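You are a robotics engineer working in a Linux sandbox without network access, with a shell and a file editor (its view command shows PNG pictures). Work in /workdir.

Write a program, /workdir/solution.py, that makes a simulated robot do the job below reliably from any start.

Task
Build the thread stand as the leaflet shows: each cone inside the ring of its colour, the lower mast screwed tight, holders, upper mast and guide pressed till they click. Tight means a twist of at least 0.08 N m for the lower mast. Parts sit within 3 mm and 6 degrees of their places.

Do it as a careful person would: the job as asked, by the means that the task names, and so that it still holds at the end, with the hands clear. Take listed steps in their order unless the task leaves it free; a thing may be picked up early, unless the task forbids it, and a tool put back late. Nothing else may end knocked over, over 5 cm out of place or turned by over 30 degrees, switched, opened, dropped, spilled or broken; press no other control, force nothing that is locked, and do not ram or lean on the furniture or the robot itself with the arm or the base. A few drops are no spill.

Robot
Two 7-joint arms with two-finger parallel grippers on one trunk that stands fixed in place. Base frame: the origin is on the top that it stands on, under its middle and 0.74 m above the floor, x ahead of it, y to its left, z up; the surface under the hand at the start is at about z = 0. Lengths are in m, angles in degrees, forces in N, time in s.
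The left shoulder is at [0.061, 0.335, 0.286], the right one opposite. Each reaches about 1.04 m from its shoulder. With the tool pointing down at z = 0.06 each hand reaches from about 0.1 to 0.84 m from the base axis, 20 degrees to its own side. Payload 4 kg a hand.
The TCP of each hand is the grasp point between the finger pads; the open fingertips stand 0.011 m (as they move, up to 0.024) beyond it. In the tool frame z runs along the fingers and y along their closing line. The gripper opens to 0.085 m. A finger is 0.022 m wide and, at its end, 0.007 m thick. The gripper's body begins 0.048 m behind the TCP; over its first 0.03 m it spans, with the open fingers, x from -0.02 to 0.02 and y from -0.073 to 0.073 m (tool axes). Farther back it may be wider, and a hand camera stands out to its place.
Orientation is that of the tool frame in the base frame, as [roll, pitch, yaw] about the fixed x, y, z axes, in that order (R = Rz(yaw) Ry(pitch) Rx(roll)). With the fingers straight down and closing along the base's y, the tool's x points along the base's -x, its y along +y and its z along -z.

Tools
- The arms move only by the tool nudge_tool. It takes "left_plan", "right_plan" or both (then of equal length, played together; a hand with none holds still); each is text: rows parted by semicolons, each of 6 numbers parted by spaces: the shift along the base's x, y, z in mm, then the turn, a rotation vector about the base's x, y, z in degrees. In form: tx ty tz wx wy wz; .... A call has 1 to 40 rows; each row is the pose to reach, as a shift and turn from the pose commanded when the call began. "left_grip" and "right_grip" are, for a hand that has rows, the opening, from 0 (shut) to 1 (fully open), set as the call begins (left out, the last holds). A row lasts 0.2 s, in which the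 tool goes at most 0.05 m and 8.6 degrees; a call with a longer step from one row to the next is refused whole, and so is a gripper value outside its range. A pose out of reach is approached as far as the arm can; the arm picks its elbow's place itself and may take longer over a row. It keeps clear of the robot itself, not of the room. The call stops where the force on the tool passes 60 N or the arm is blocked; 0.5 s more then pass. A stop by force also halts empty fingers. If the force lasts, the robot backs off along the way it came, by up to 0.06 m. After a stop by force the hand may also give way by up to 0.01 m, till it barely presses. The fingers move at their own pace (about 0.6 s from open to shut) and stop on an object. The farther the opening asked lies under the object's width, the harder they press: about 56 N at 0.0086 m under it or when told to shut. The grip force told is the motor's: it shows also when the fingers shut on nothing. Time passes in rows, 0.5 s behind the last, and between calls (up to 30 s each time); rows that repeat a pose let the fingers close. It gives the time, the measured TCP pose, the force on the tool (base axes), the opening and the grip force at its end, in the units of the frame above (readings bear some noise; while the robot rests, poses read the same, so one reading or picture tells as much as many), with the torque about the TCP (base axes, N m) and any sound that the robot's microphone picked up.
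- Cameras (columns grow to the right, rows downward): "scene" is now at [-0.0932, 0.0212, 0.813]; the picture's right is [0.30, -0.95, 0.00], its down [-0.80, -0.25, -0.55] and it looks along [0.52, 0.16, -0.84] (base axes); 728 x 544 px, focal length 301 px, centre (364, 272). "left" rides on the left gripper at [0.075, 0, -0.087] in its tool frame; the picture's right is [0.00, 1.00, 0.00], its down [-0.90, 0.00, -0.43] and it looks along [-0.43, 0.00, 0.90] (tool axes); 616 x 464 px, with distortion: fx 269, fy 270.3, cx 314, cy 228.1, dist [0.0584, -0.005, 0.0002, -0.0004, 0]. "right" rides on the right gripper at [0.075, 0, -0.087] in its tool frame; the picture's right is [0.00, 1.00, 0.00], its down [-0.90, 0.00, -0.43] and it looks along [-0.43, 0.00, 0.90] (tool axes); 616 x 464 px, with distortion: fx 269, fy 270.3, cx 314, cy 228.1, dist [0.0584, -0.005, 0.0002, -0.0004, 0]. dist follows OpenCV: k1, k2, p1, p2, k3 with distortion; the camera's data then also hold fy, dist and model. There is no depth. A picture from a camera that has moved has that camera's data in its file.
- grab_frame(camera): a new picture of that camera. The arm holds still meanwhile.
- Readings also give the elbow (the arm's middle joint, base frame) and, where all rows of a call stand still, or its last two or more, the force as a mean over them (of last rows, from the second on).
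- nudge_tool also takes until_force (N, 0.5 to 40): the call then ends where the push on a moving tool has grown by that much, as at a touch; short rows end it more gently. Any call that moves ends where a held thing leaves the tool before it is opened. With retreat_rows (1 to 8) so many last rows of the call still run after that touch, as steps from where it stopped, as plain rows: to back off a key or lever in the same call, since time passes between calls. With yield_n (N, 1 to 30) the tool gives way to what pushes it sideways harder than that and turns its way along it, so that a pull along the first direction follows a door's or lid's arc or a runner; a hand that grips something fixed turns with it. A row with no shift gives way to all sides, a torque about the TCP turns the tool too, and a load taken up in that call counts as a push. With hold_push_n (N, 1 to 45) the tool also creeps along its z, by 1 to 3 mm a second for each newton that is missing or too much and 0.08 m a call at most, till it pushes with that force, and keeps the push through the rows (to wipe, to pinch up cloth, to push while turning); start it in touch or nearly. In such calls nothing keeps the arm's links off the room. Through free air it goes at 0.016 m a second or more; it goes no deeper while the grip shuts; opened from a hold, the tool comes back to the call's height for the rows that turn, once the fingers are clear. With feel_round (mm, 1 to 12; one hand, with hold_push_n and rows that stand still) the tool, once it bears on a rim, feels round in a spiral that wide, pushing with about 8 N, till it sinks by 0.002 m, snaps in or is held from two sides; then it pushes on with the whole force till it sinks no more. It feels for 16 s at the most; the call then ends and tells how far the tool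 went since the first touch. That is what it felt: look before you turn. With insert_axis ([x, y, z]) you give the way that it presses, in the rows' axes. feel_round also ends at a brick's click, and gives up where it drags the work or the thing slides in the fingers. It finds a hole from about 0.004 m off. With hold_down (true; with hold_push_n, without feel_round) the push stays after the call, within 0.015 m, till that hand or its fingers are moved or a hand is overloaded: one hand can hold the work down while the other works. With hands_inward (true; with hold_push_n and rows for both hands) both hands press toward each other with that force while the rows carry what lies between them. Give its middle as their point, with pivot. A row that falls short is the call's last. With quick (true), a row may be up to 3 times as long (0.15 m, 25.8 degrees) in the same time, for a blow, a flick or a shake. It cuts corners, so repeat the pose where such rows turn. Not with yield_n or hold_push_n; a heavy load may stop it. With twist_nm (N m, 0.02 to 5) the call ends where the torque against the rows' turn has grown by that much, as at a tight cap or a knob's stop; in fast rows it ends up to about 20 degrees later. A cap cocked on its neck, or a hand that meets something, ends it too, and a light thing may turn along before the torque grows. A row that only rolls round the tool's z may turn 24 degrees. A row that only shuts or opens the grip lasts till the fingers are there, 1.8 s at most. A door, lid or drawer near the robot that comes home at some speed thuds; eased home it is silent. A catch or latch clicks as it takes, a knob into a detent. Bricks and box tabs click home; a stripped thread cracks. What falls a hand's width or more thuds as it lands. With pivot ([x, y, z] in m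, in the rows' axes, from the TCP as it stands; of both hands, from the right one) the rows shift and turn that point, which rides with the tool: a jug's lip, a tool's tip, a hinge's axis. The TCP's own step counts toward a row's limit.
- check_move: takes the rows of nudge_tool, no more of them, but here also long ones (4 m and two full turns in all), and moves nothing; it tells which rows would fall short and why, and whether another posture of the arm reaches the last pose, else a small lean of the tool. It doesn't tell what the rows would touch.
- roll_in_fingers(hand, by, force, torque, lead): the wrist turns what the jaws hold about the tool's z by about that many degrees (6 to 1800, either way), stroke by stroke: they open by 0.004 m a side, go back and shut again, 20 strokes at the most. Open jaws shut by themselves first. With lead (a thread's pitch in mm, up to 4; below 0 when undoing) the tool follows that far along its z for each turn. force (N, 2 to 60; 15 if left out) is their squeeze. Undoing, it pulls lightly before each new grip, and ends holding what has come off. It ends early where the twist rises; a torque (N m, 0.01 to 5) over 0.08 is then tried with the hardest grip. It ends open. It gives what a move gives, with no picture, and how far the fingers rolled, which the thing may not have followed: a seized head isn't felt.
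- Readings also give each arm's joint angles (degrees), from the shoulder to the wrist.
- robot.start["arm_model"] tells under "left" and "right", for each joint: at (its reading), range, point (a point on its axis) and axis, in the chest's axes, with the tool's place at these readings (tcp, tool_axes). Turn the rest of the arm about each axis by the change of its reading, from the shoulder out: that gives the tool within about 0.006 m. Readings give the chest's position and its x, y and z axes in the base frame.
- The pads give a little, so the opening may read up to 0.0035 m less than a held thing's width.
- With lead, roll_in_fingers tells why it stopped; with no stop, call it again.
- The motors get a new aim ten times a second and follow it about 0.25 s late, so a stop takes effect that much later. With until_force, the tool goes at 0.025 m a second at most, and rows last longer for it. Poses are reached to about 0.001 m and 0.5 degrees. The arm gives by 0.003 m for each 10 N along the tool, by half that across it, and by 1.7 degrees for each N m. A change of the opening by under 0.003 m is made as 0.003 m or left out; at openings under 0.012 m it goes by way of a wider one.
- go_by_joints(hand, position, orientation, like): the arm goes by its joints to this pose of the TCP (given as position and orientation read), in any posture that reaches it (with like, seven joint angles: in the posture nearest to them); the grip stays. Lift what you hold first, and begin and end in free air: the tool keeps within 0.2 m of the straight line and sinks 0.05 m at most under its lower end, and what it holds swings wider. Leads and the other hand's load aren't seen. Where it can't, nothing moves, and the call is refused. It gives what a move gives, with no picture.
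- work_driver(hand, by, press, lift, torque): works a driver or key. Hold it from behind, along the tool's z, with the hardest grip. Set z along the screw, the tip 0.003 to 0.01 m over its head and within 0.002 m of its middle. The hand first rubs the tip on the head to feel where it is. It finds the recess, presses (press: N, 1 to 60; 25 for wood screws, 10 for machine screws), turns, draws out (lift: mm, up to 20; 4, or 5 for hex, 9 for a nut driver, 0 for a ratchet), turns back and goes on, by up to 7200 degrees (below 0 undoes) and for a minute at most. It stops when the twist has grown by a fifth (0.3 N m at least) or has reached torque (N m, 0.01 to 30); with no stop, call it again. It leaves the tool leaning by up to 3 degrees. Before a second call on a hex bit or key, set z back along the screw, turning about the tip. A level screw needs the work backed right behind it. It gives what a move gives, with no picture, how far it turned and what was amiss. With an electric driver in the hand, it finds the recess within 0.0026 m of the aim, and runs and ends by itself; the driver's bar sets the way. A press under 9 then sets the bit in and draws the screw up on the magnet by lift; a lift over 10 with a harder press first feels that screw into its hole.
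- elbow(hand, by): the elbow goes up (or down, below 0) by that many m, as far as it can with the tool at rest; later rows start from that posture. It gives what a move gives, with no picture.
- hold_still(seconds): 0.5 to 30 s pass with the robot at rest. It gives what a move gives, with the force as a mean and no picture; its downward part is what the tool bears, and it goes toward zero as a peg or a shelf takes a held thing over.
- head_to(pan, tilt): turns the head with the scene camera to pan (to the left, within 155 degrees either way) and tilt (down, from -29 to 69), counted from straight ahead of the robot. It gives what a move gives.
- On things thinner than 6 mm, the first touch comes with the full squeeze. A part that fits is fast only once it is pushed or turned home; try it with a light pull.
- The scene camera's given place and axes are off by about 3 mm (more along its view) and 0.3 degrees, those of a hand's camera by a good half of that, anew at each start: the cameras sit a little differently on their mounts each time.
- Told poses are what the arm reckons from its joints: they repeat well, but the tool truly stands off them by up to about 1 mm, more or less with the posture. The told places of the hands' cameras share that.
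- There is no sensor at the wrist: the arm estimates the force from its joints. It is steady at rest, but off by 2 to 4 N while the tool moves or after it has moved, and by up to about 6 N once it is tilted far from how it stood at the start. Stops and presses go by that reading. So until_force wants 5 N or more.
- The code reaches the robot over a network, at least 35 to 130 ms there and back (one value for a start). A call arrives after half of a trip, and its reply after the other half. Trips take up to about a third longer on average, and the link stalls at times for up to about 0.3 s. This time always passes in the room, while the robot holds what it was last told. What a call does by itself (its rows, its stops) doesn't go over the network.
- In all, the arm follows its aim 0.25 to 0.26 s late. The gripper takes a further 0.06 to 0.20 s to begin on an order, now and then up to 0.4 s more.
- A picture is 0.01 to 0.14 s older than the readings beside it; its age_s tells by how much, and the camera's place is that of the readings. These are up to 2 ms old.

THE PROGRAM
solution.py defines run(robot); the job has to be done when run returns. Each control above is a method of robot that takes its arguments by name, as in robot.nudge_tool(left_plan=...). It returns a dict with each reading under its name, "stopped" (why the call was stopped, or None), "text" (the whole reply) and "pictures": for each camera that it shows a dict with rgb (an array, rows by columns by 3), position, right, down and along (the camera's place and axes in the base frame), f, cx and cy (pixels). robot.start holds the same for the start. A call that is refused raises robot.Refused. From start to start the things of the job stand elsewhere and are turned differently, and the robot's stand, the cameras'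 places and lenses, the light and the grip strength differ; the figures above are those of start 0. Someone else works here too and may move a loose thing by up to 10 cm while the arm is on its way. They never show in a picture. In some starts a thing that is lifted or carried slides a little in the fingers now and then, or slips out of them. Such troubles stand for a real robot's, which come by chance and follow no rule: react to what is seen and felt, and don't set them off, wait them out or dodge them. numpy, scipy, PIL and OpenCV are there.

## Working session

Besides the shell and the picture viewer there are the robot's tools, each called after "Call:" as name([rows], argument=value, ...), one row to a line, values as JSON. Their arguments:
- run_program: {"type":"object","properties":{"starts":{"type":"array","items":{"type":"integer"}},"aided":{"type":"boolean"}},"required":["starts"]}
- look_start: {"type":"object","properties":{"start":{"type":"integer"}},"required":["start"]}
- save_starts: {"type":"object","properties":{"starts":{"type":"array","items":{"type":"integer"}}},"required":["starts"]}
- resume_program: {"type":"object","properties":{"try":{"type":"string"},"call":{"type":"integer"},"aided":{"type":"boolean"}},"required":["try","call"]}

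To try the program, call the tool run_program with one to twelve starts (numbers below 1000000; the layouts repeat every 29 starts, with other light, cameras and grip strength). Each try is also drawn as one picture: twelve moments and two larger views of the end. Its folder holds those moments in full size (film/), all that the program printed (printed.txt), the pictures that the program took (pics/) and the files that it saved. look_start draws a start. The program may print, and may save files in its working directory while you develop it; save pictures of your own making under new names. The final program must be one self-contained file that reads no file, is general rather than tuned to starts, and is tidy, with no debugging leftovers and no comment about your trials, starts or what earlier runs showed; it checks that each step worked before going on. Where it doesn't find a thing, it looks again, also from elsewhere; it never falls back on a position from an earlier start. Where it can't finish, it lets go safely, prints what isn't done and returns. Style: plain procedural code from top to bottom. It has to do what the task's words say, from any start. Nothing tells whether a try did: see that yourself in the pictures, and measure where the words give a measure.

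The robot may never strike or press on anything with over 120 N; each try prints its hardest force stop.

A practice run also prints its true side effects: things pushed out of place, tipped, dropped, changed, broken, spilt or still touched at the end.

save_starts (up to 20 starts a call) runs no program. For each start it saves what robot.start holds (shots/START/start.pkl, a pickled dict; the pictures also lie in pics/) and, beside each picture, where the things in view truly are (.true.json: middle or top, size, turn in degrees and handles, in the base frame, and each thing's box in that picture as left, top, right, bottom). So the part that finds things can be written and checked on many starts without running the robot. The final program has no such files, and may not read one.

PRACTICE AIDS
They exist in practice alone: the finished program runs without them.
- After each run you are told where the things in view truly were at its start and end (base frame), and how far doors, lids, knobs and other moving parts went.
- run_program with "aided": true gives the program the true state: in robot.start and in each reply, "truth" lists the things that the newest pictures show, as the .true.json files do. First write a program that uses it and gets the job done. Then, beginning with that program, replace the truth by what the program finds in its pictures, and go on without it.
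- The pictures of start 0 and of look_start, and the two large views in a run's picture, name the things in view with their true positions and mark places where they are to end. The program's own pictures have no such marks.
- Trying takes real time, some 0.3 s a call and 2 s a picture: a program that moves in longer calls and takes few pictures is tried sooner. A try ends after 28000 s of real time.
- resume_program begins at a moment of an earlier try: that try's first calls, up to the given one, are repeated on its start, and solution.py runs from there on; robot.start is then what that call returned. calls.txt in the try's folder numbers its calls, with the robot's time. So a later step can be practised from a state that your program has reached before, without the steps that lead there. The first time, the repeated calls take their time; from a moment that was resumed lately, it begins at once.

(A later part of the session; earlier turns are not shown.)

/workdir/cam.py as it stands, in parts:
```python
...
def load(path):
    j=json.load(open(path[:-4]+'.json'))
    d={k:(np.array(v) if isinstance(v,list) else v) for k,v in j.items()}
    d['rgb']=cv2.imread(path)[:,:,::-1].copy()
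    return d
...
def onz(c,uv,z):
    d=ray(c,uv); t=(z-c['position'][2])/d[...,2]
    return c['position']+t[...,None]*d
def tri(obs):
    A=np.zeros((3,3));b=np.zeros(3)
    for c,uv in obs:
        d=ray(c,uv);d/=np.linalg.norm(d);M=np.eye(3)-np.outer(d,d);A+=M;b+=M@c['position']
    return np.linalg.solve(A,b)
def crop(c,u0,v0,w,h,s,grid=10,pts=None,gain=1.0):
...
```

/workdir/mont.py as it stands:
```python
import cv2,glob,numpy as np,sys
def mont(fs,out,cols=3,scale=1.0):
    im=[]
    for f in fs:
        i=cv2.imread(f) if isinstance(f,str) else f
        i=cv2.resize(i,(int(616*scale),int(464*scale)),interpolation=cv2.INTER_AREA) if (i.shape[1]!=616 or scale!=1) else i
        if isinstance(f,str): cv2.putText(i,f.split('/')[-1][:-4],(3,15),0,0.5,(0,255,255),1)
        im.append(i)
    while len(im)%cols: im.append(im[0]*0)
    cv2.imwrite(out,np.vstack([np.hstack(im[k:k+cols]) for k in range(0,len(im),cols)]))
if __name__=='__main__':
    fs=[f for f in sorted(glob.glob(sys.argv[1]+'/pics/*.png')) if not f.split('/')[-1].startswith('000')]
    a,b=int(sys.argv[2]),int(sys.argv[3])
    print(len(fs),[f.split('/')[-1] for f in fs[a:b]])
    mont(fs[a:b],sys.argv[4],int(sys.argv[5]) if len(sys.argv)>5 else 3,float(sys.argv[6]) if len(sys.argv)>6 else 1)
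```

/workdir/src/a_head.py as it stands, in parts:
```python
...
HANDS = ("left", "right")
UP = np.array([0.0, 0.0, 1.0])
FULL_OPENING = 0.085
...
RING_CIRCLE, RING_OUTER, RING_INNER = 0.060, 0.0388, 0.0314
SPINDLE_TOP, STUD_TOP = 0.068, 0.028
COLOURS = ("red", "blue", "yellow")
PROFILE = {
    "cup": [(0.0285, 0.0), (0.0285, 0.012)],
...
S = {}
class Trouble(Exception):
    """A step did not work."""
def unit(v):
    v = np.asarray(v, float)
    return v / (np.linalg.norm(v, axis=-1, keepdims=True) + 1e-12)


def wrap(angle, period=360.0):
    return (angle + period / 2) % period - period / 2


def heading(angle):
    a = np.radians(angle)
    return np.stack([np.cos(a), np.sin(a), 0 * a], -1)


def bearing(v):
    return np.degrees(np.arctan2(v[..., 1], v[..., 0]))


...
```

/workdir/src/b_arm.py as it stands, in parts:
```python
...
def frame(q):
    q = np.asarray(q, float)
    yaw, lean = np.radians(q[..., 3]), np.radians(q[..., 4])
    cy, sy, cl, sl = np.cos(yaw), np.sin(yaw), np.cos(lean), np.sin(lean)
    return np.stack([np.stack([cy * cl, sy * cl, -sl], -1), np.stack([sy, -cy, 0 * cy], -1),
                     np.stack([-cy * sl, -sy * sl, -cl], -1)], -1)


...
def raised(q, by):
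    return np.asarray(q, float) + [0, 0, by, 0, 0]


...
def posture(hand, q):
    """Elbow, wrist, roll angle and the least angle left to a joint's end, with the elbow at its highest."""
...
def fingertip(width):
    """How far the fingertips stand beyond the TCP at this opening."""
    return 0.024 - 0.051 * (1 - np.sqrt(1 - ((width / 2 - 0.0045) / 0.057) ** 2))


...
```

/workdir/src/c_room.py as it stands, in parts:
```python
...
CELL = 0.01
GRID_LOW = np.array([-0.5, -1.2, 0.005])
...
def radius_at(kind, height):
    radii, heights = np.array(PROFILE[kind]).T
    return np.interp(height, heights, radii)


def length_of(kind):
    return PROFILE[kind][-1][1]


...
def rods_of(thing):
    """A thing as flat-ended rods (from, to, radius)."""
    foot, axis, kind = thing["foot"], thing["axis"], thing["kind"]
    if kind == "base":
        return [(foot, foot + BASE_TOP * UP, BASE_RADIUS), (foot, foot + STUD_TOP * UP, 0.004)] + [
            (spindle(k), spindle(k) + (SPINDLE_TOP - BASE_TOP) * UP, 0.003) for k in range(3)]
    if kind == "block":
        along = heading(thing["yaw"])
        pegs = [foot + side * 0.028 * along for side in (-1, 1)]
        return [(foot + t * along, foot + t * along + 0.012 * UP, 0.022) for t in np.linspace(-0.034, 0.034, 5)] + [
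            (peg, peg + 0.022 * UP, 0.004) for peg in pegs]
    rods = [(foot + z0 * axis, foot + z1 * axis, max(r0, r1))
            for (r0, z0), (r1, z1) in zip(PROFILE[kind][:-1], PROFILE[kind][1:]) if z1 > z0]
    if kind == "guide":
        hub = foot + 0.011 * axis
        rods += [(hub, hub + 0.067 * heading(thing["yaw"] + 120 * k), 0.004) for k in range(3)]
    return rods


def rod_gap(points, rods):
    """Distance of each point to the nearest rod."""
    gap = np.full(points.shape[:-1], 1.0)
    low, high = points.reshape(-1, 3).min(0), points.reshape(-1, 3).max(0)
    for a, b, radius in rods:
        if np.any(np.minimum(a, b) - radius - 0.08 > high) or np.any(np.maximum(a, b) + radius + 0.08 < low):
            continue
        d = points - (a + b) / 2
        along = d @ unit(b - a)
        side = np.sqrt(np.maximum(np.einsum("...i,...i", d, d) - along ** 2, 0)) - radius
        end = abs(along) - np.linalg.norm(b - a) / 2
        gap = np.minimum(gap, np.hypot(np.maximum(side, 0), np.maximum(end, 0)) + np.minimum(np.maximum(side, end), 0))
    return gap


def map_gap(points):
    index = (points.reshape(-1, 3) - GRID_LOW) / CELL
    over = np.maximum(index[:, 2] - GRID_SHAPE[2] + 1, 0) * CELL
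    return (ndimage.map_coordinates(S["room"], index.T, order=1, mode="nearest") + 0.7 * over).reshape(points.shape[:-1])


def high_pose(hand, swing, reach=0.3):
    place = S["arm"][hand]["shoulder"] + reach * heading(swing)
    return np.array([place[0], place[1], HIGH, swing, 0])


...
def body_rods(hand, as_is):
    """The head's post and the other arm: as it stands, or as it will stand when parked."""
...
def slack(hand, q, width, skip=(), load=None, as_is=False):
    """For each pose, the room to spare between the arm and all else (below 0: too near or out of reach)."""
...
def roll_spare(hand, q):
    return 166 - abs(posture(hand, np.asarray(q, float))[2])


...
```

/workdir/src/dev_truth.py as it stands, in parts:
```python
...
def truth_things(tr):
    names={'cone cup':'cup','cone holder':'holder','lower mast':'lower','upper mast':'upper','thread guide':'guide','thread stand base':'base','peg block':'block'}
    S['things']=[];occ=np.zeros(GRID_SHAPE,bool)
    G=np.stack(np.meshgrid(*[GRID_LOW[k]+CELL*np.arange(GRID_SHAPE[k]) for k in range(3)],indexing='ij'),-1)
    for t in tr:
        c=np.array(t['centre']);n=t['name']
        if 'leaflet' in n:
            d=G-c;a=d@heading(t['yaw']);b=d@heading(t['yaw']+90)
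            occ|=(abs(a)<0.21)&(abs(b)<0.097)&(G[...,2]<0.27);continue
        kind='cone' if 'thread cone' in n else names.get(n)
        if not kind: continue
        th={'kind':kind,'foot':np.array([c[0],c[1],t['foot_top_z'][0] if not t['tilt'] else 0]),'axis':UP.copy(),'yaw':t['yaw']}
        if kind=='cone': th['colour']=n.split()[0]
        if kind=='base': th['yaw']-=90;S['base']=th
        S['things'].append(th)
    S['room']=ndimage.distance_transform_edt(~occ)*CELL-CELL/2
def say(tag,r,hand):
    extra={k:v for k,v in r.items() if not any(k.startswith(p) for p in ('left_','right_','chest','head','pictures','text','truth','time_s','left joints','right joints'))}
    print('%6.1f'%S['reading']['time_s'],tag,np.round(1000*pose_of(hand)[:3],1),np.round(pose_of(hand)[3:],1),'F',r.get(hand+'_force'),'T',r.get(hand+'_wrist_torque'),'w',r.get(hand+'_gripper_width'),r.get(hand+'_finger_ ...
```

View /workdir/tmp/m.jpg

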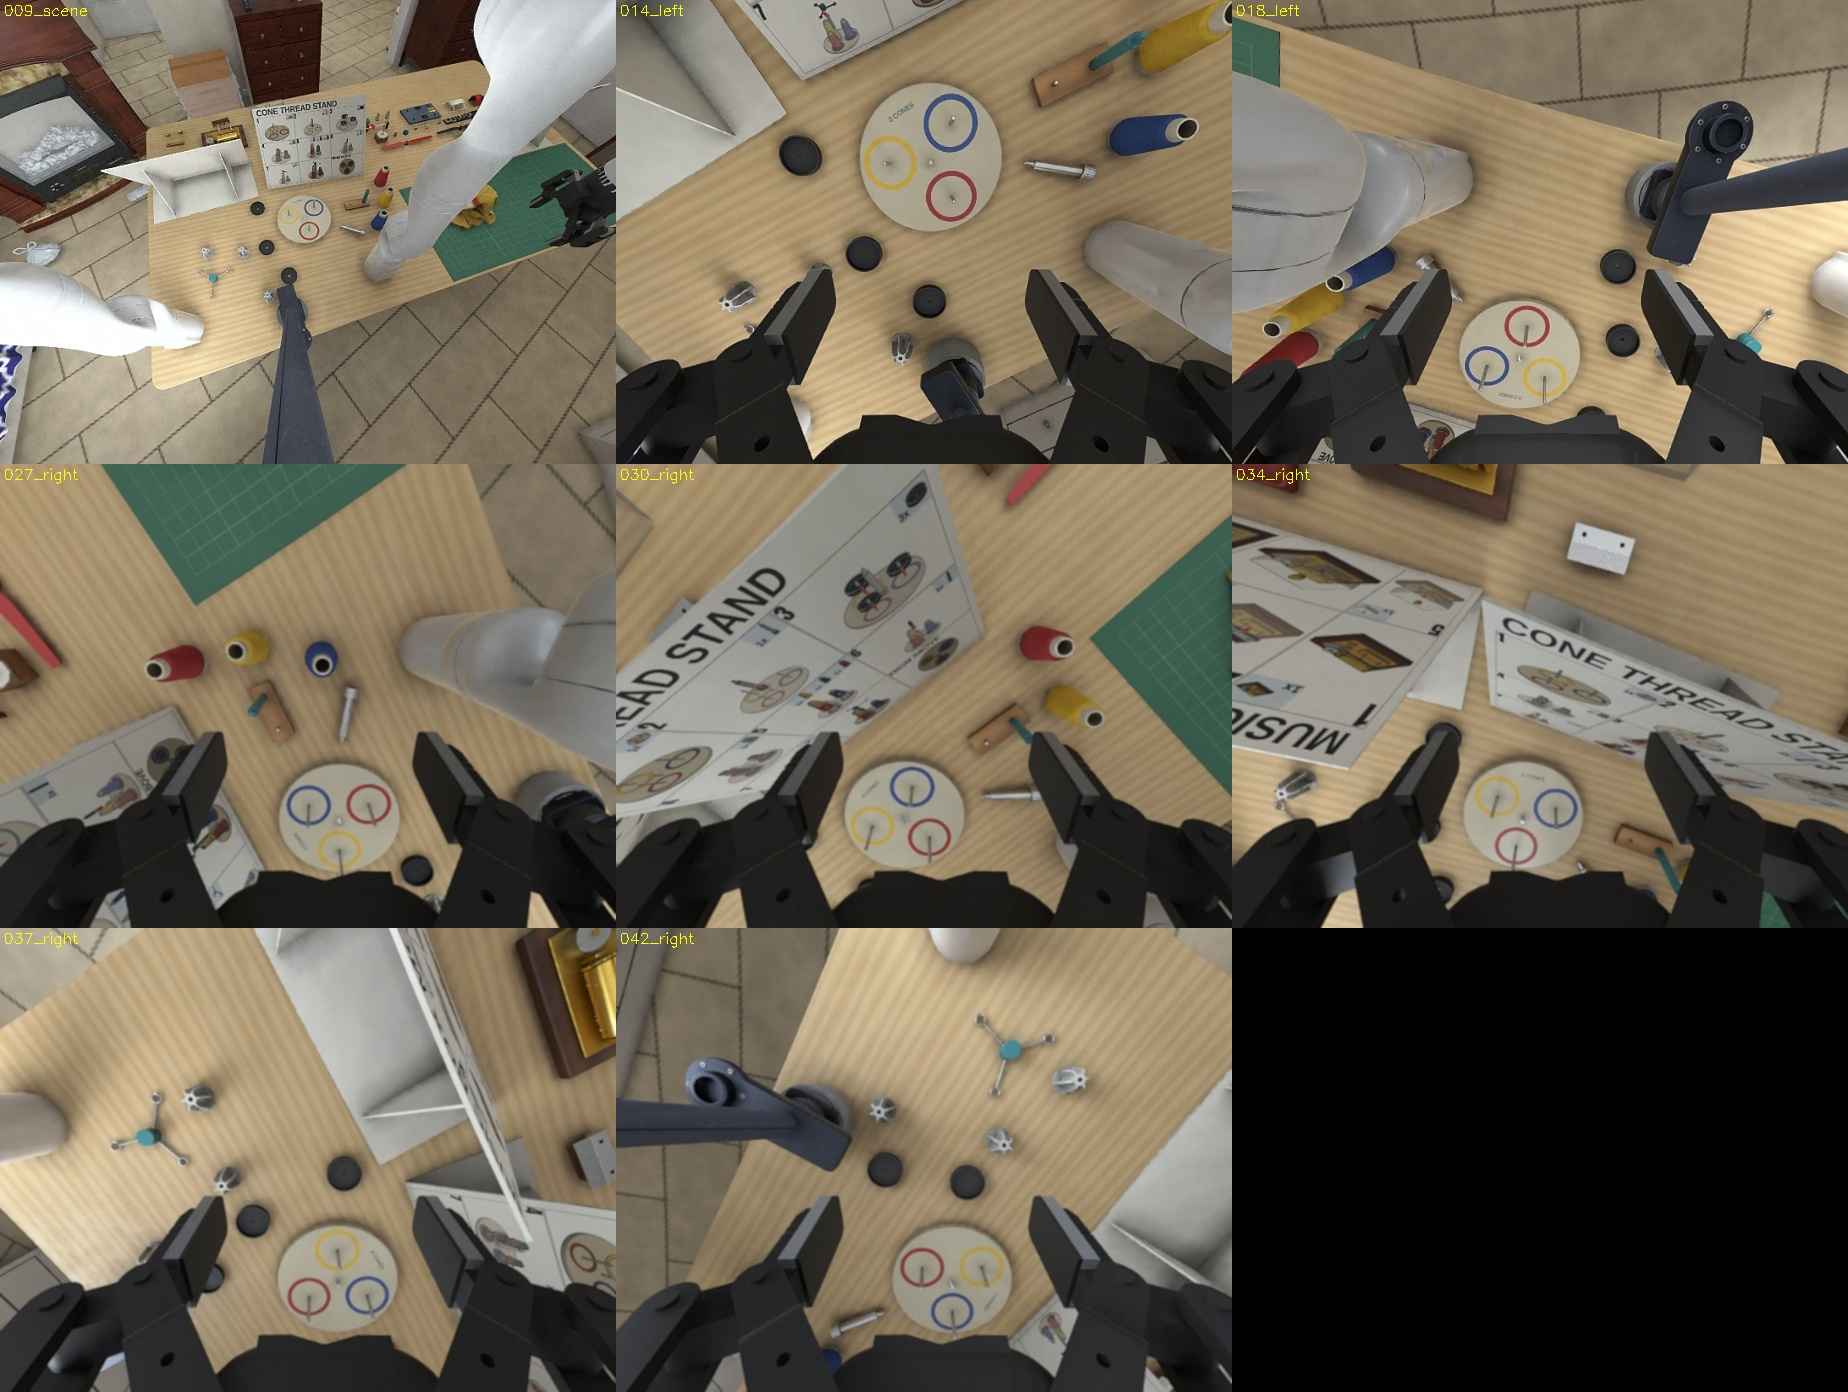

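```bash
cd /workdir && python3 mont.py runs/005_start3 0 12 tmp/m.jpg 3 1; cat runs/008_start3/printed.txt | head -40; python3 -c "
import pickle
s=pickle.load(open('shots/3/start.pkl','rb'))
print(s.keys())
import json,glob
for x in json.load(open('shots/3/pics/000_scene.true.json')) if isinstance(json.load(open('shots/3/pics/000_scene.true.json')),list) else json.load(open('shots/3/pics/000_scene.true.json')).values(): print(str(x)[:1500])
" | cut -c1-220
```

```text
12 ['004_left.png', '009_left.png', '014_left.png', '019_left.png', '024_left.png', '029_left.png', '036_right.png', '041_right.png', '046_right.png', '050_right.png', '055_right.png', '060_right.png']
parked 6.756468057632446
pick lower [ 3.87744692e-01 -3.59338116e-01  2.94381481e-02  3.34207429e+02
  1.00000000e+01] 0.009727764009247965
  17.4 down [ 387.5 -359.    29.2] [-25.8  10.1] F [0.3, -0.6, 0.2] T [0.13, -0.06, 0.05] w 0.0353 0.0 {'stopped': None}
  19.2 grip [ 387.9 -359.1   29.2] [-25.8  10.2] F [0.4, -0.6, 0.1] T [0.12, 0.0, 0.0] w 0.0149 48.3 {'stopped': None}
  20.3 lift [ 387.5 -359.2   79.8] [-25.8  10. ] F [-1.1, -0.1, -0.9] T [0.09, -0.22, -0.24] w 0.0149 48.1 {'stopped': None}
  29.2 touch [ 440.1 -100.5   27.8] [269.9   9.9] F [-1.1, -1.1, -0.9] T [0.19, -0.06, -0.13] w 0.0144 48.0 {'stopped': "stopped in row 9 (right hand): the force on the tool changed by as much as was asked; the commanded pose now lies on the row's line, as far along as the tool got", 'stopped in row 9 (right hand)': "the force on the tool changed by as much as was asked; the commanded pose now lies on the row's line, as far along as the tool got"}
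  30.8 open [ 440.1 -100.5   27.8] [269.9   9.9] F [-0.9, -1.1, -0.3] T [0.19, -0.03, -0.11] w 0.0353 0.1 {'stopped': None}
  32.4 up [ 439.5 -100.   114.6] [269.9  10. ] F [-0.8, -0.7, -1.5] T [0.2, -0.12, -0.27] w 0.0353 0.1 {'stopped': None}
{'kind': 'lower', 'foot': array([ 0.4400485 , -0.14804193,  0.0115    ]), 'axis': array([ 0.00186936,  0.99898729, -0.04495451]), 'yaw': -102.0}
pick lower [ 4.40153225e-01 -9.20769873e-02  2.79110872e-02  8.98927853e+01
  3.50000000e+01] -0.022621419252387524
Traceback (most recent call last):
  File "solution.py", line 568, in run
    held,w=pick(h,m,[-55,-45,-35,35,45,55],0.01)
           ~~~~^^^^^^^^^^^^^^^^^^^^^^^^^^^^^^^^^
  File "solution.py", line 528, in pick
    k=sc.argmax();print('pick',th['kind'],q[k],r[k]);q=q[k];assert r[k]>-0.002
                                                                   ^^^^^^^^^^^
AssertionError
dict_keys(['stopped', 'text', 'time_s', 'left_position', 'left_orientation', 'left_force', 'left_wrist_torque', 'left_gripper_width', 'left_finger_force', 'left_joint angles', 'left_elbow', 'right_position', 'right_orien
0.0
[{'name': 'thread stand base', 'centre': [0.283, -0.137, 0.034], 'size': [0.212, 0.212, 0.068], 'yaw': -91.0, 'tilt': 0, 'foot_top_z': [0.0, 0.068], 'box': [365, 210, 448, 285]}, {'name': 'cone cup', 'centre': [0.319, 0.
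```

View /workdir/tmp/m.jpg

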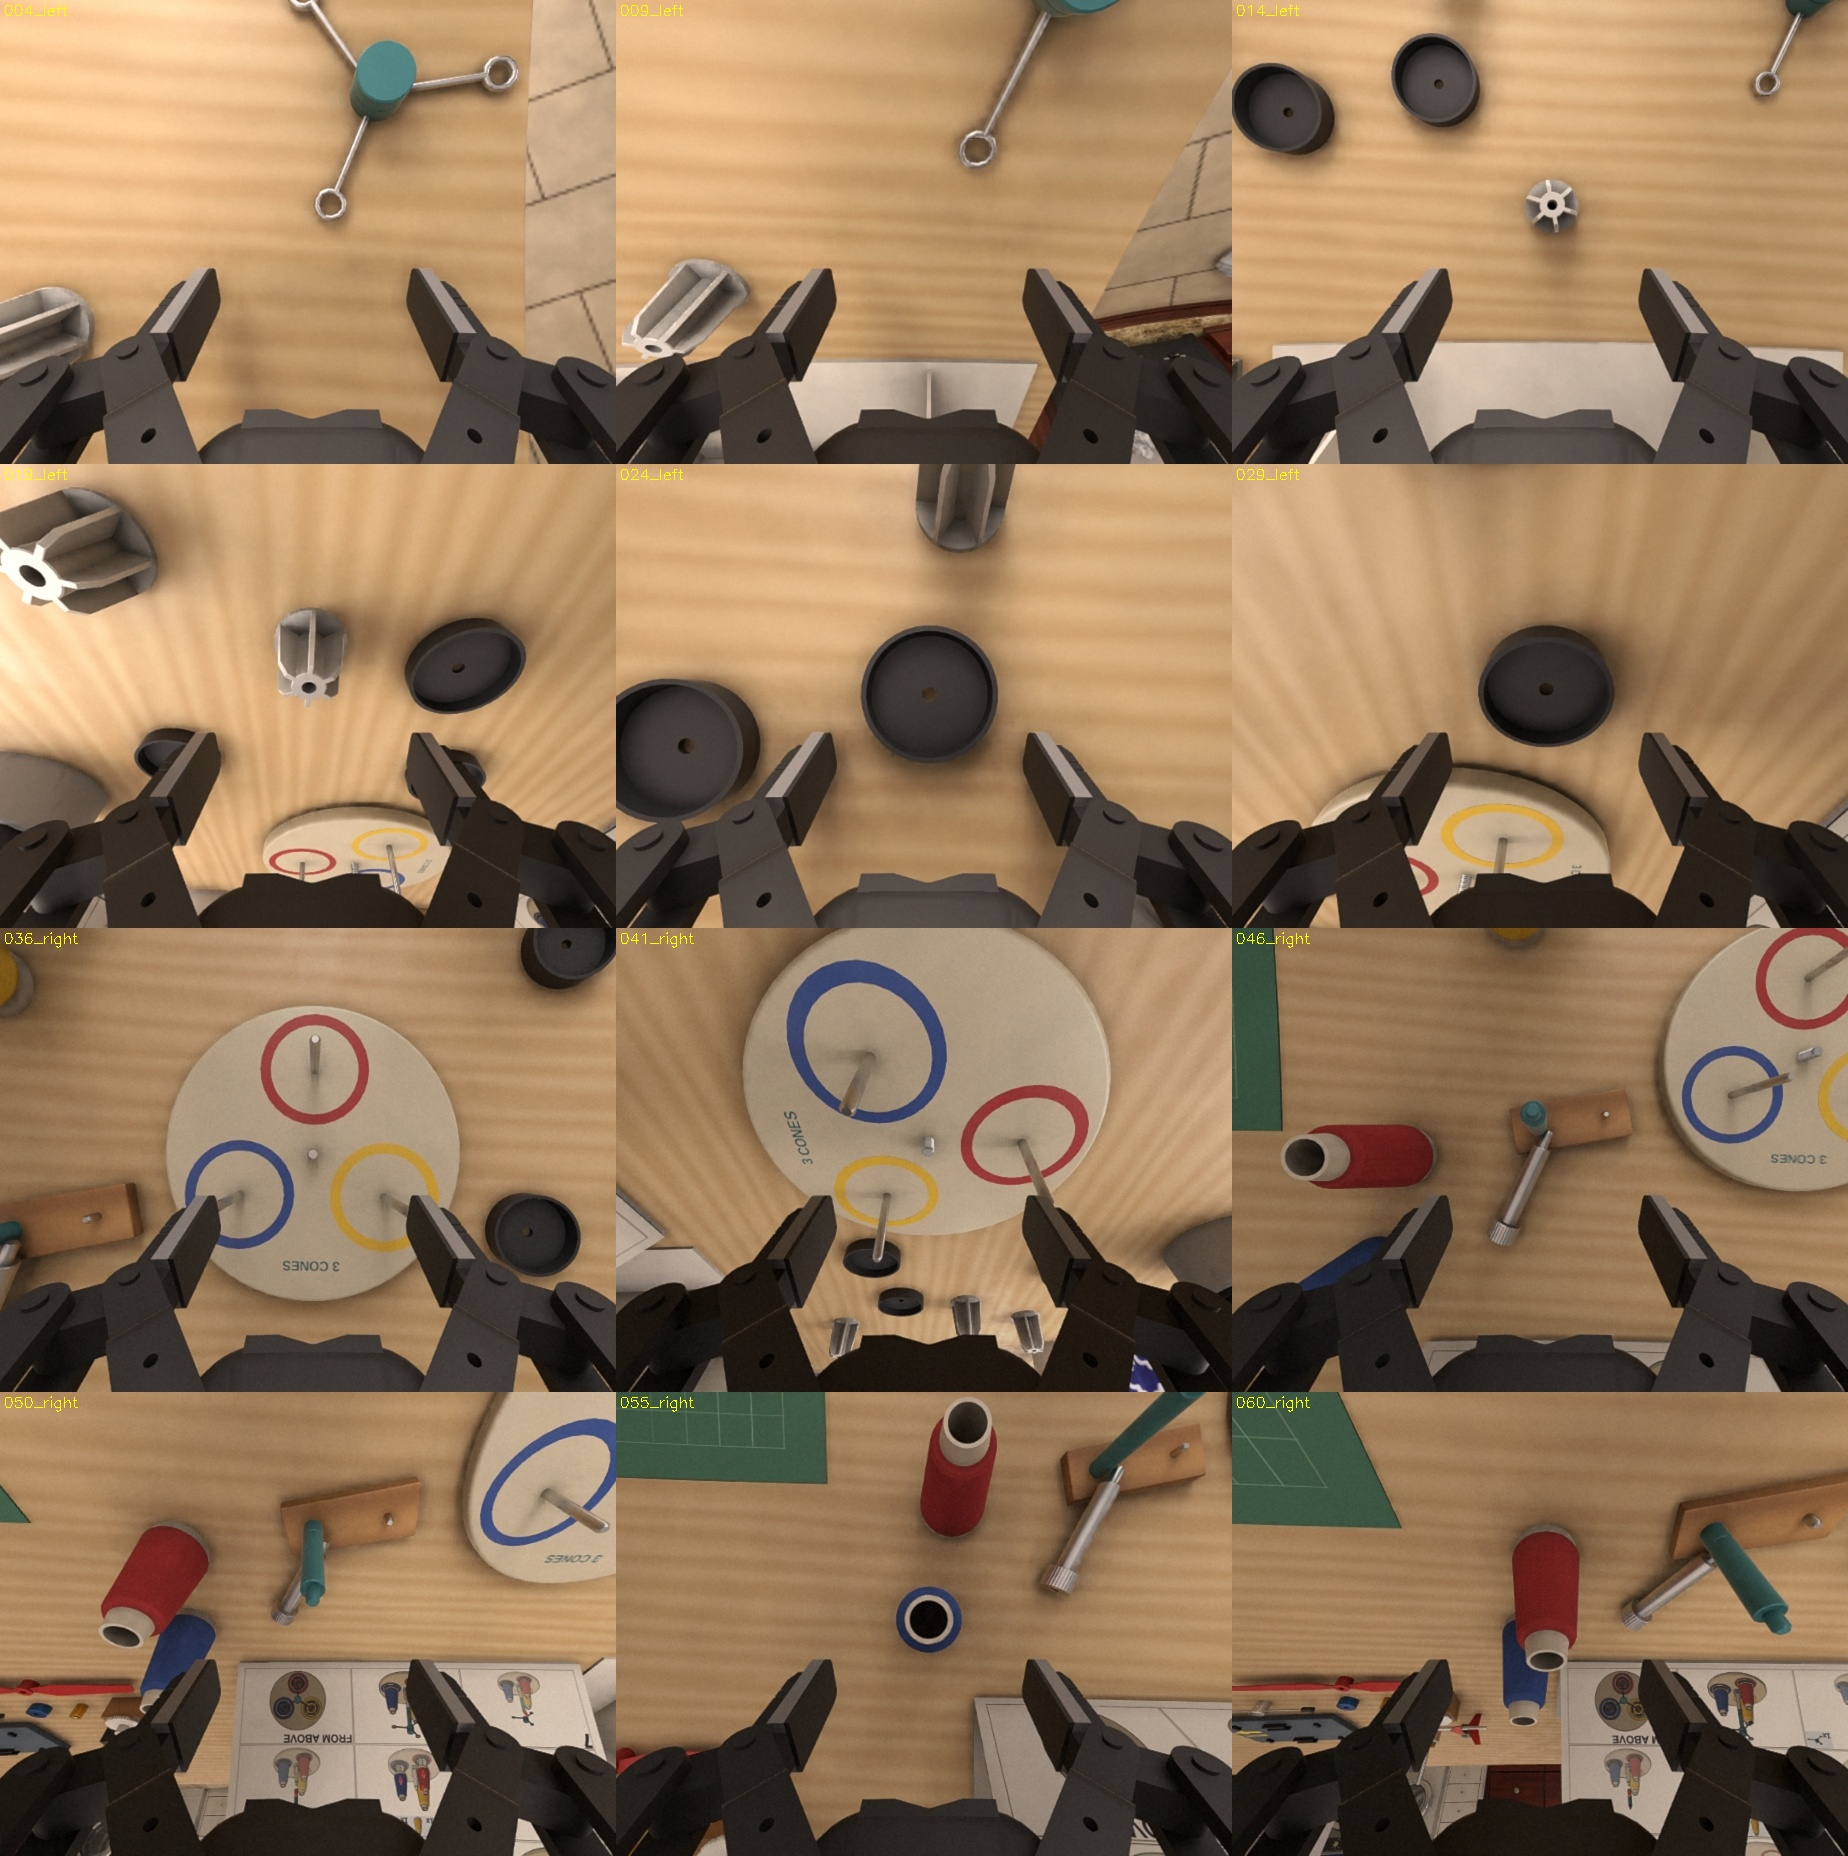

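```bash
cd /workdir && cat > src/e_grasp.py <<'EOF'


# ---------------------------------------------------------------- choosing grips

# Height on the part where the pads' middle line meets its axis, that point's distance from
# the fingertips, and the part's width there.
GRIP = {"cup": (0.0075, 0.0055, 0.057), "holder": (0.026, 0.010, 0.0325), "cone": (0.078, 0.008, 0.0398),
        "lower": (0.072, 0.012, 0.015), "upper": (0.062, 0.012, 0.015), "guide": (0.019, 0.007, 0.025)}
LYING_GRIP = {"lower": (0.050, 0.010, 0.015), "upper": (0.040, 0.009, 0.015), "cone": (0.050, 0.012, 0.044),
              "holder": (0.020, 0.010, 0.033)}
FIT_LEANS = (0, -5, 5, -9, 9)
MOVE_LEANS = (0, -10, 10, -20, 20, -30, 30, -40, 40)
RAISE_LEANS = (-45, 45, -35, 35, -55, 55, -27, 27)
ENOUGH = 0.006


def upright(thing):
    return thing["axis"][2] > 0.9


def grip_of(thing):
    return (GRIP if upright(thing) else LYING_GRIP)[thing["kind"]]


def grip_poses(thing, yaws, lean):
    """Poses that take the thing between the pads."""
    height, depth, width = grip_of(thing)
    q = np.zeros((len(yaws), 5))
    q[:, 3], q[:, 4] = yaws, lean
    slant, level = abs(np.sin(np.radians(lean))), np.cos(np.radians(lean))
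    q[:, :3] = thing["foot"] + height * thing["axis"] - (fingertip(width) - depth - 0.006 * slant) * frame(q)[..., 2]
    floor = 0.010 if thing["kind"] == "guide" else 0.002
    q[:, 2] = np.maximum(q[:, 2], floor + fingertip(width) * level + 0.011 * slant)
    return q


def grip_yaws(thing):
    """The hand's yaws for a grip, in groups that each hold the thing alike."""
    if not upright(thing):
        return [bearing(thing["axis"]) + np.array([turn]) for turn in (0, 180)]
    if thing["kind"] == "guide":
        return [thing["yaw"] + turn + np.arange(0, 360, 120) for turn in (0, 60, 30, 90)]
    if thing["kind"] == "holder":
        return [thing["yaw"] + np.arange(0, 360, 60)]
    return [np.arange(0, 360, 10)]


def in_hand(thing, p, axes):
    """The thing's place in the frame of a tool at p."""
    mark = heading(thing["yaw"]) if upright(thing) else unit(np.cross(UP, thing["axis"]))
    return {"kind": thing["kind"], "foot": axes.T @ (thing["foot"] - p), "axis": axes.T @ thing["axis"],
            "mark": axes.T @ mark, "width": grip_of(thing)[2]}


def load_balls(held):
    """A held thing as balls in the tool frame."""
    kind, balls = held["kind"], []
    side = np.cross(held["axis"], held["mark"])
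    if kind == "cup":
        balls = [(*(held["foot"] + 0.006 * held["axis"] + 0.022 * (np.cos(a) * held["mark"] + np.sin(a) * side)), 0.007)
                 for a in np.radians(np.arange(0, 360, 30))]
    else:
        for height in np.arange(0.004, length_of(kind), 0.012):
            radius = radius_at(kind, height)
            balls.append((*(held["foot"] + max(height, 0.7 * radius) * held["axis"]), radius))
    if kind == "guide":
        balls += [(*(held["foot"] + ARM_HEIGHT * held["axis"] + r * (np.cos(a) * held["mark"] + np.sin(a) * side)), 0.007)
                  for a in np.radians([0, 120, 240]) for r in (0.03, 0.045, 0.06)]
    return np.array([(*ball, 0.002) for ball in balls])


def set_poses(held, goal, yaws=None):
    """Poses that bring the held thing to the goal; the hand's yaw is free where the thing's is."""
    slope = np.degrees(np.arctan2(-held["axis"][0], -held["axis"][2]))
    if upright(goal):
        lean = slope
        if goal["kind"] == "guide" and "entry" in goal:
            yaws = goal["yaw"] - bearing(frame([0, 0, 0, 0, lean]) @ held["mark"]) + np.arange(0, 360, 120)
        elif yaws is None:
            yaws = np.arange(0, 360, 10)
    else:
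        tilt = np.degrees(np.arccos(goal["axis"][2]))
        lean = min(slope + tilt, slope - tilt, key=lambda a: abs(wrap(a)))
        yaws = [bearing(goal["axis"]) - bearing(frame([0, 0, 0, 0, lean]) @ held["axis"])]
    q = np.zeros((len(yaws), 5))
    q[:, 3], q[:, 4] = yaws, wrap(lean)
    q[:, :3] = goal["foot"] - frame(q) @ held["foot"]
    return q


def way_out(q, lift=0.015, back=0.05):
    """Poses from a grip out into free air: up, then back along the fingers."""
    way = np.stack([raised(q, h) for h in (0, lift / 2, lift, lift, lift)])
    way[3, ..., :3] -= back / 2 * frame(q)[..., 2]
    way[4, ..., :3] -= back * frame(q)[..., 2]
    return way


def way_off(q, goal):
    """Poses from the goal up to where the thing is clear of its seat, or the hand of the thing."""
    return way_out(q, goal["entry"] + 0.02, 0.0) if "entry" in goal else way_out(q, 0.03, 0.04)


def rated(hand, way, width, skip, load):
    """The poses that begin these ways, the best first, and what each is worth."""
    room = np.minimum.reduce([slack(hand, way, min(width + 0.016, FULL_OPENING), skip).min(0),
                              slack(hand, way[2:], width, skip, load).min(0), slack(hand, way[0], width, skip),
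                              0.002 * roll_spare(hand, way).min(0)])
    worth = np.minimum(room, ENOUGH) + 0.05 * np.minimum(room, 0.03) - 4e-6 * abs(posture(hand, way[0])[2])
    order = [k for k in np.argsort(-worth) if room[k] > 0]
    return way[0][order], worth[order]


def grips(thing, leans, skip):
    """The ways of holding a thing that leave room: (hand, held, poses, worth)."""
    found = []
    for lean in leans:
        for yaws in grip_yaws(thing):
            q = grip_poses(thing, yaws, lean)
            held = in_hand(thing, q[0, :3], frame(q[0]))
            for hand in HANDS:
                poses, worth = rated(hand, way_out(q), held["width"], skip, load_balls(held))
                if len(poses):
                    found.append((hand, held, poses, worth[0]))
    return found


def placings(hand, held, goal, skip):
    q = set_poses(held, goal)
    if abs(q[0, 4]) > 66:
        return [], []
    return rated(hand, way_off(q, goal), held["width"], [*skip, *goal.get("on", [])], load_balls(held))


def best_move(options, goal, skip):
    """The best of these grips for taking the thing to the goal: (worth, hand, poses, goal), or None."""
    best = None
    for hand, held, poses, worth in options:
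        lean_cost = (4e-4 if "entry" in goal else 1e-5) * abs(poses[0, 4])
        if best and min(worth, 0.0075) - lean_cost < best[0]:
            continue
        worths = placings(hand, held, goal, skip)[1]
        if len(worths) and (not best or min(worth, worths[0]) - lean_cost > best[0]):
            best = (min(worth, worths[0]) - lean_cost, hand, poses, goal)
    return best


def free_spots(thing, margin):
    """Places on the bare table with room round them, the roomiest and handiest first."""
    x, y = np.meshgrid(np.arange(0.12, 0.66, 0.01), np.arange(-0.62, 0.62, 0.01))
    points = np.column_stack([x.ravel(), y.ravel(), 0.006 + 0 * x.ravel()])
    rods = [rod for other in S["things"] if other is not thing for rod in rods_of(other)]
    rods += body_rods("left", False)[:4] + body_rods("right", False)[3:4]
    room = np.minimum(rod_gap(points, rods, 0.15), ground_gap(points))
    tall = np.minimum(rod_gap(points + 0.1 * UP, rods, 0.15), map_gap(points + 0.12 * UP))
    reach = np.min([abs(np.hypot(*(points - S["arm"][hand]["shoulder"])[:, :2].T) - 0.42) for hand in HANDS], 0)
    worth = np.minimum(room, 0.06) + 0.5 * np.minimum(tall, 0.14) - 0.15 * reach
    worth -= 0.05 * np.linalg.norm(points - S["base"]["foot"], axis=1)
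    worth[room < margin] = -1
    spots = []
    while worth.max() > -1 and len(spots) < 16:
        spots.append(points[worth.argmax()] * [1, 1, 0])
        worth[np.linalg.norm(points - spots[-1], axis=1) < 0.06] = -1
    return spots


def laid_down(thing, middle, direction):
    """The thing as it would lie on the table."""
    kind = thing["kind"]
    slope = {"lower": 0.047, "upper": 0.0, "cone": 0.09, "holder": 0.14}[kind]
    axis = unit(heading(direction) - slope * UP)
    return {**thing, "foot": (middle - 0.5 * length_of(kind) * axis) * [1, 1, 0] + radius_at(kind, 0.004) * UP, "axis": axis}


def next_move(thing, seat):
    """The next move on a thing's way to its seat: straight there, or first to a better place on the table."""
    skip, kind = [thing], thing["kind"]
    fit_leans = FIT_LEANS[:1] if kind == "lower" else FIT_LEANS
    direct = best_move(grips(thing, fit_leans, skip), seat, skip) if upright(thing) else None
    if direct and direct[0] > 0.003:
        return direct
    first_grips = grips(thing, MOVE_LEANS if upright(thing) else RAISE_LEANS, skip)
    choices, stands = [(direct[0] + 0.001, direct)] if direct else [], []
    for spot in free_spots(thing, 0.075 if kind == "guide" else radius_at(kind, 0.004) + 0.015):
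        stand = {**thing, "foot": spot, "axis": UP}
        onward = best_move(grips(stand, fit_leans, skip), seat, skip)
        if onward:
            stands.append((stand, onward[0]))
            move = best_move(first_grips, stand, skip)
            if move:
                choices.append((min(move[0], onward[0]), move))
                if choices[-1][0] > 0.005:
                    break
    if not upright(thing) and (not choices or max(worth for worth, _ in choices) < 0.002):
        first_grips = grips(thing, MOVE_LEANS, skip)
        for spot in free_spots(thing, 0.03):
            for direction in range(0, 360, 30):
                lying = laid_down(thing, spot, direction)
                ends = lying["foot"] + np.linspace(0, length_of(kind), 6)[:, None] * lying["axis"]
                rods = [rod for other in S["things"] if other is not thing for rod in rods_of(other)]
                if min(rod_gap(ends, rods).min(), ground_gap(ends).min()) < radius_at(kind, 0.004) + 0.012:
                    continue
                second_grips = grips(lying, RAISE_LEANS[:4], skip)
                move = second_grips and best_move(first_grips, lying, skip)
                for stand, worth in stands[:4] if move else []:
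                    onward = best_move(second_grips, stand, skip)
                    if onward:
                        choices.append((min(move[0], onward[0], worth) - 0.001, move))
                        if choices[-1][0] > 0.004:
                            return move
    if not choices:
        raise Trouble("no grip leaves room to move the %s" % kind)
    return max(choices, key=lambda choice: choice[0])[1]
EOF
python3 - <<'EOF'
import re
p='/workdir/src/c_room.py';s=open(p).read()
s=s.replace('''def rod_gap(points, rods):
    """Distance of each point to the nearest rod."""''','''def rod_gap(points, rods, within=0.08):
    """Distance of each point to the nearest rod."""''').replace("radius - 0.08 > high","radius - within > high").replace("radius + 0.08 < low","radius + within < low")
s=s.replace('''        hub = foot + 0.011 * axis
''','''        hub = foot + ARM_HEIGHT * axis
''')
s=s.replace('''def high_pose(''','''def ground_gap(points):
    """Distance of each point to where the table is not known to be bare."""
    return ndimage.map_coordinates(S["ground"], ((points - GRID_LOW) / CELL)[:, :2].T, order=1, mode="nearest")


def high_pose(''')
open(p,'w').write(s)
p='/workdir/src/a_head.py';s=open(p).read()
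s=s.replace("SPINDLE_TOP, STUD_TOP = 0.068, 0.028\n","SPINDLE_TOP, STUD_TOP = 0.068, 0.028\nARM_HEIGHT = 0.005\n")
open(p,'w').write(s)
p='/workdir/src/dev_truth.py';s=open(p).read()
s=s.replace("    S['room']=ndimage.distance_transform_edt(~occ)*CELL-CELL/2\n","    S['room']=ndimage.distance_transform_edt(~occ)*CELL-CELL/2\n    S['ground']=ndimage.distance_transform_edt(~occ[:,:,0])*CELL-CELL/2\n")
open(p,'w').write(s)
EOF
python3 - <<'EOF'
import json
j=json.load(open('/workdir/shots/3/pics/000_scene.true.json'))
for v in j.values():
    if isinstance(v,list):
        for x in v: print(x['name'],x['centre'],x.get('size'),x.get('yaw'))
EOF
python3 - <<'EOF'
import sys;sys.path.insert(0,'/workdir')
from cam import *
a=load('/workdir/runs/005_start3/pics/004_left.png');b=load('/workdir/runs/005_start3/pics/009_left.png');c=load('/workdir/runs/005_start3/pics/014_left.png')
print('eye',tri([(a,(331,203)),(b,(978-616,148)),(c,(1767-1232,83))]))
print('hubtop',onz(a,(386,69),0.022))
for z in (0.002,0.005,0.01): print(z,[onz(a,uv,z) for uv in ((331,203),(500,73))])
cv2.imwrite('/workdir/tmp/c.png',crop(a,270,0,270,240,4,20))
EOF
```

```text
thread stand base [0.283, -0.137, 0.034] [0.212, 0.212, 0.068] -91.0
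cone cup [0.319, 0.129, 0.006] [0.058, 0.058, 0.012] -60.0
red thread cone [0.361, -0.461, 0.05] [0.052, 0.052, 0.1] 55.0
cone cup [0.133, 0.045, 0.006] [0.058, 0.058, 0.012] -134.0
blue thread cone [0.453, -0.479, 0.05] [0.052, 0.052, 0.1] 29.0
cone cup [0.341, 0.023, 0.006] [0.058, 0.058, 0.012] -104.0
yellow thread cone [0.159, -0.365, 0.05] [0.052, 0.052, 0.1] -85.0
cone holder [0.235, 0.143, 0.02] [0.041, 0.041, 0.04] -155.0
cone holder [0.146, 0.189, 0.02] [0.041, 0.041, 0.04] 107.0
cone holder [0.407, 0.211, 0.02] [0.041, 0.041, 0.04] -49.0
lower mast [0.385, -0.358, 0.016] [0.025, 0.025, 0.099] -102.0
upper mast [0.336, -0.346, 0.055] [0.015, 0.015, 0.086] -80.0
thread guide [0.357, 0.342, 0.011] [0.119, 0.107, 0.022] 70.0
music box leaflet [0.586, 0.215, 0.133] [0.42, 0.193, 0.265] 90.0
thread stand leaflet [0.615, -0.232, 0.133] [0.42, 0.193, 0.265] -90.0
peg block [0.332, -0.318, 0.011] [0.1, 0.04, 0.022] -80.0
eye [0.3288737  0.35624314 0.0041403 ]
hubtop [0.28836875 0.37165072 0.022     ]
0.002 [array([0.34342267, 0.3498238 , 0.002     ]), array([0.28011571, 0.43220928, 0.002     ])]
0.005 [array([0.34367671, 0.34963402, 0.005     ]), array([0.28174699, 0.43022721, 0.005     ])]
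0.01 [array([0.34410011, 0.34931771, 0.01      ]), array([0.28446578, 0.42692376, 0.01      ])]
```

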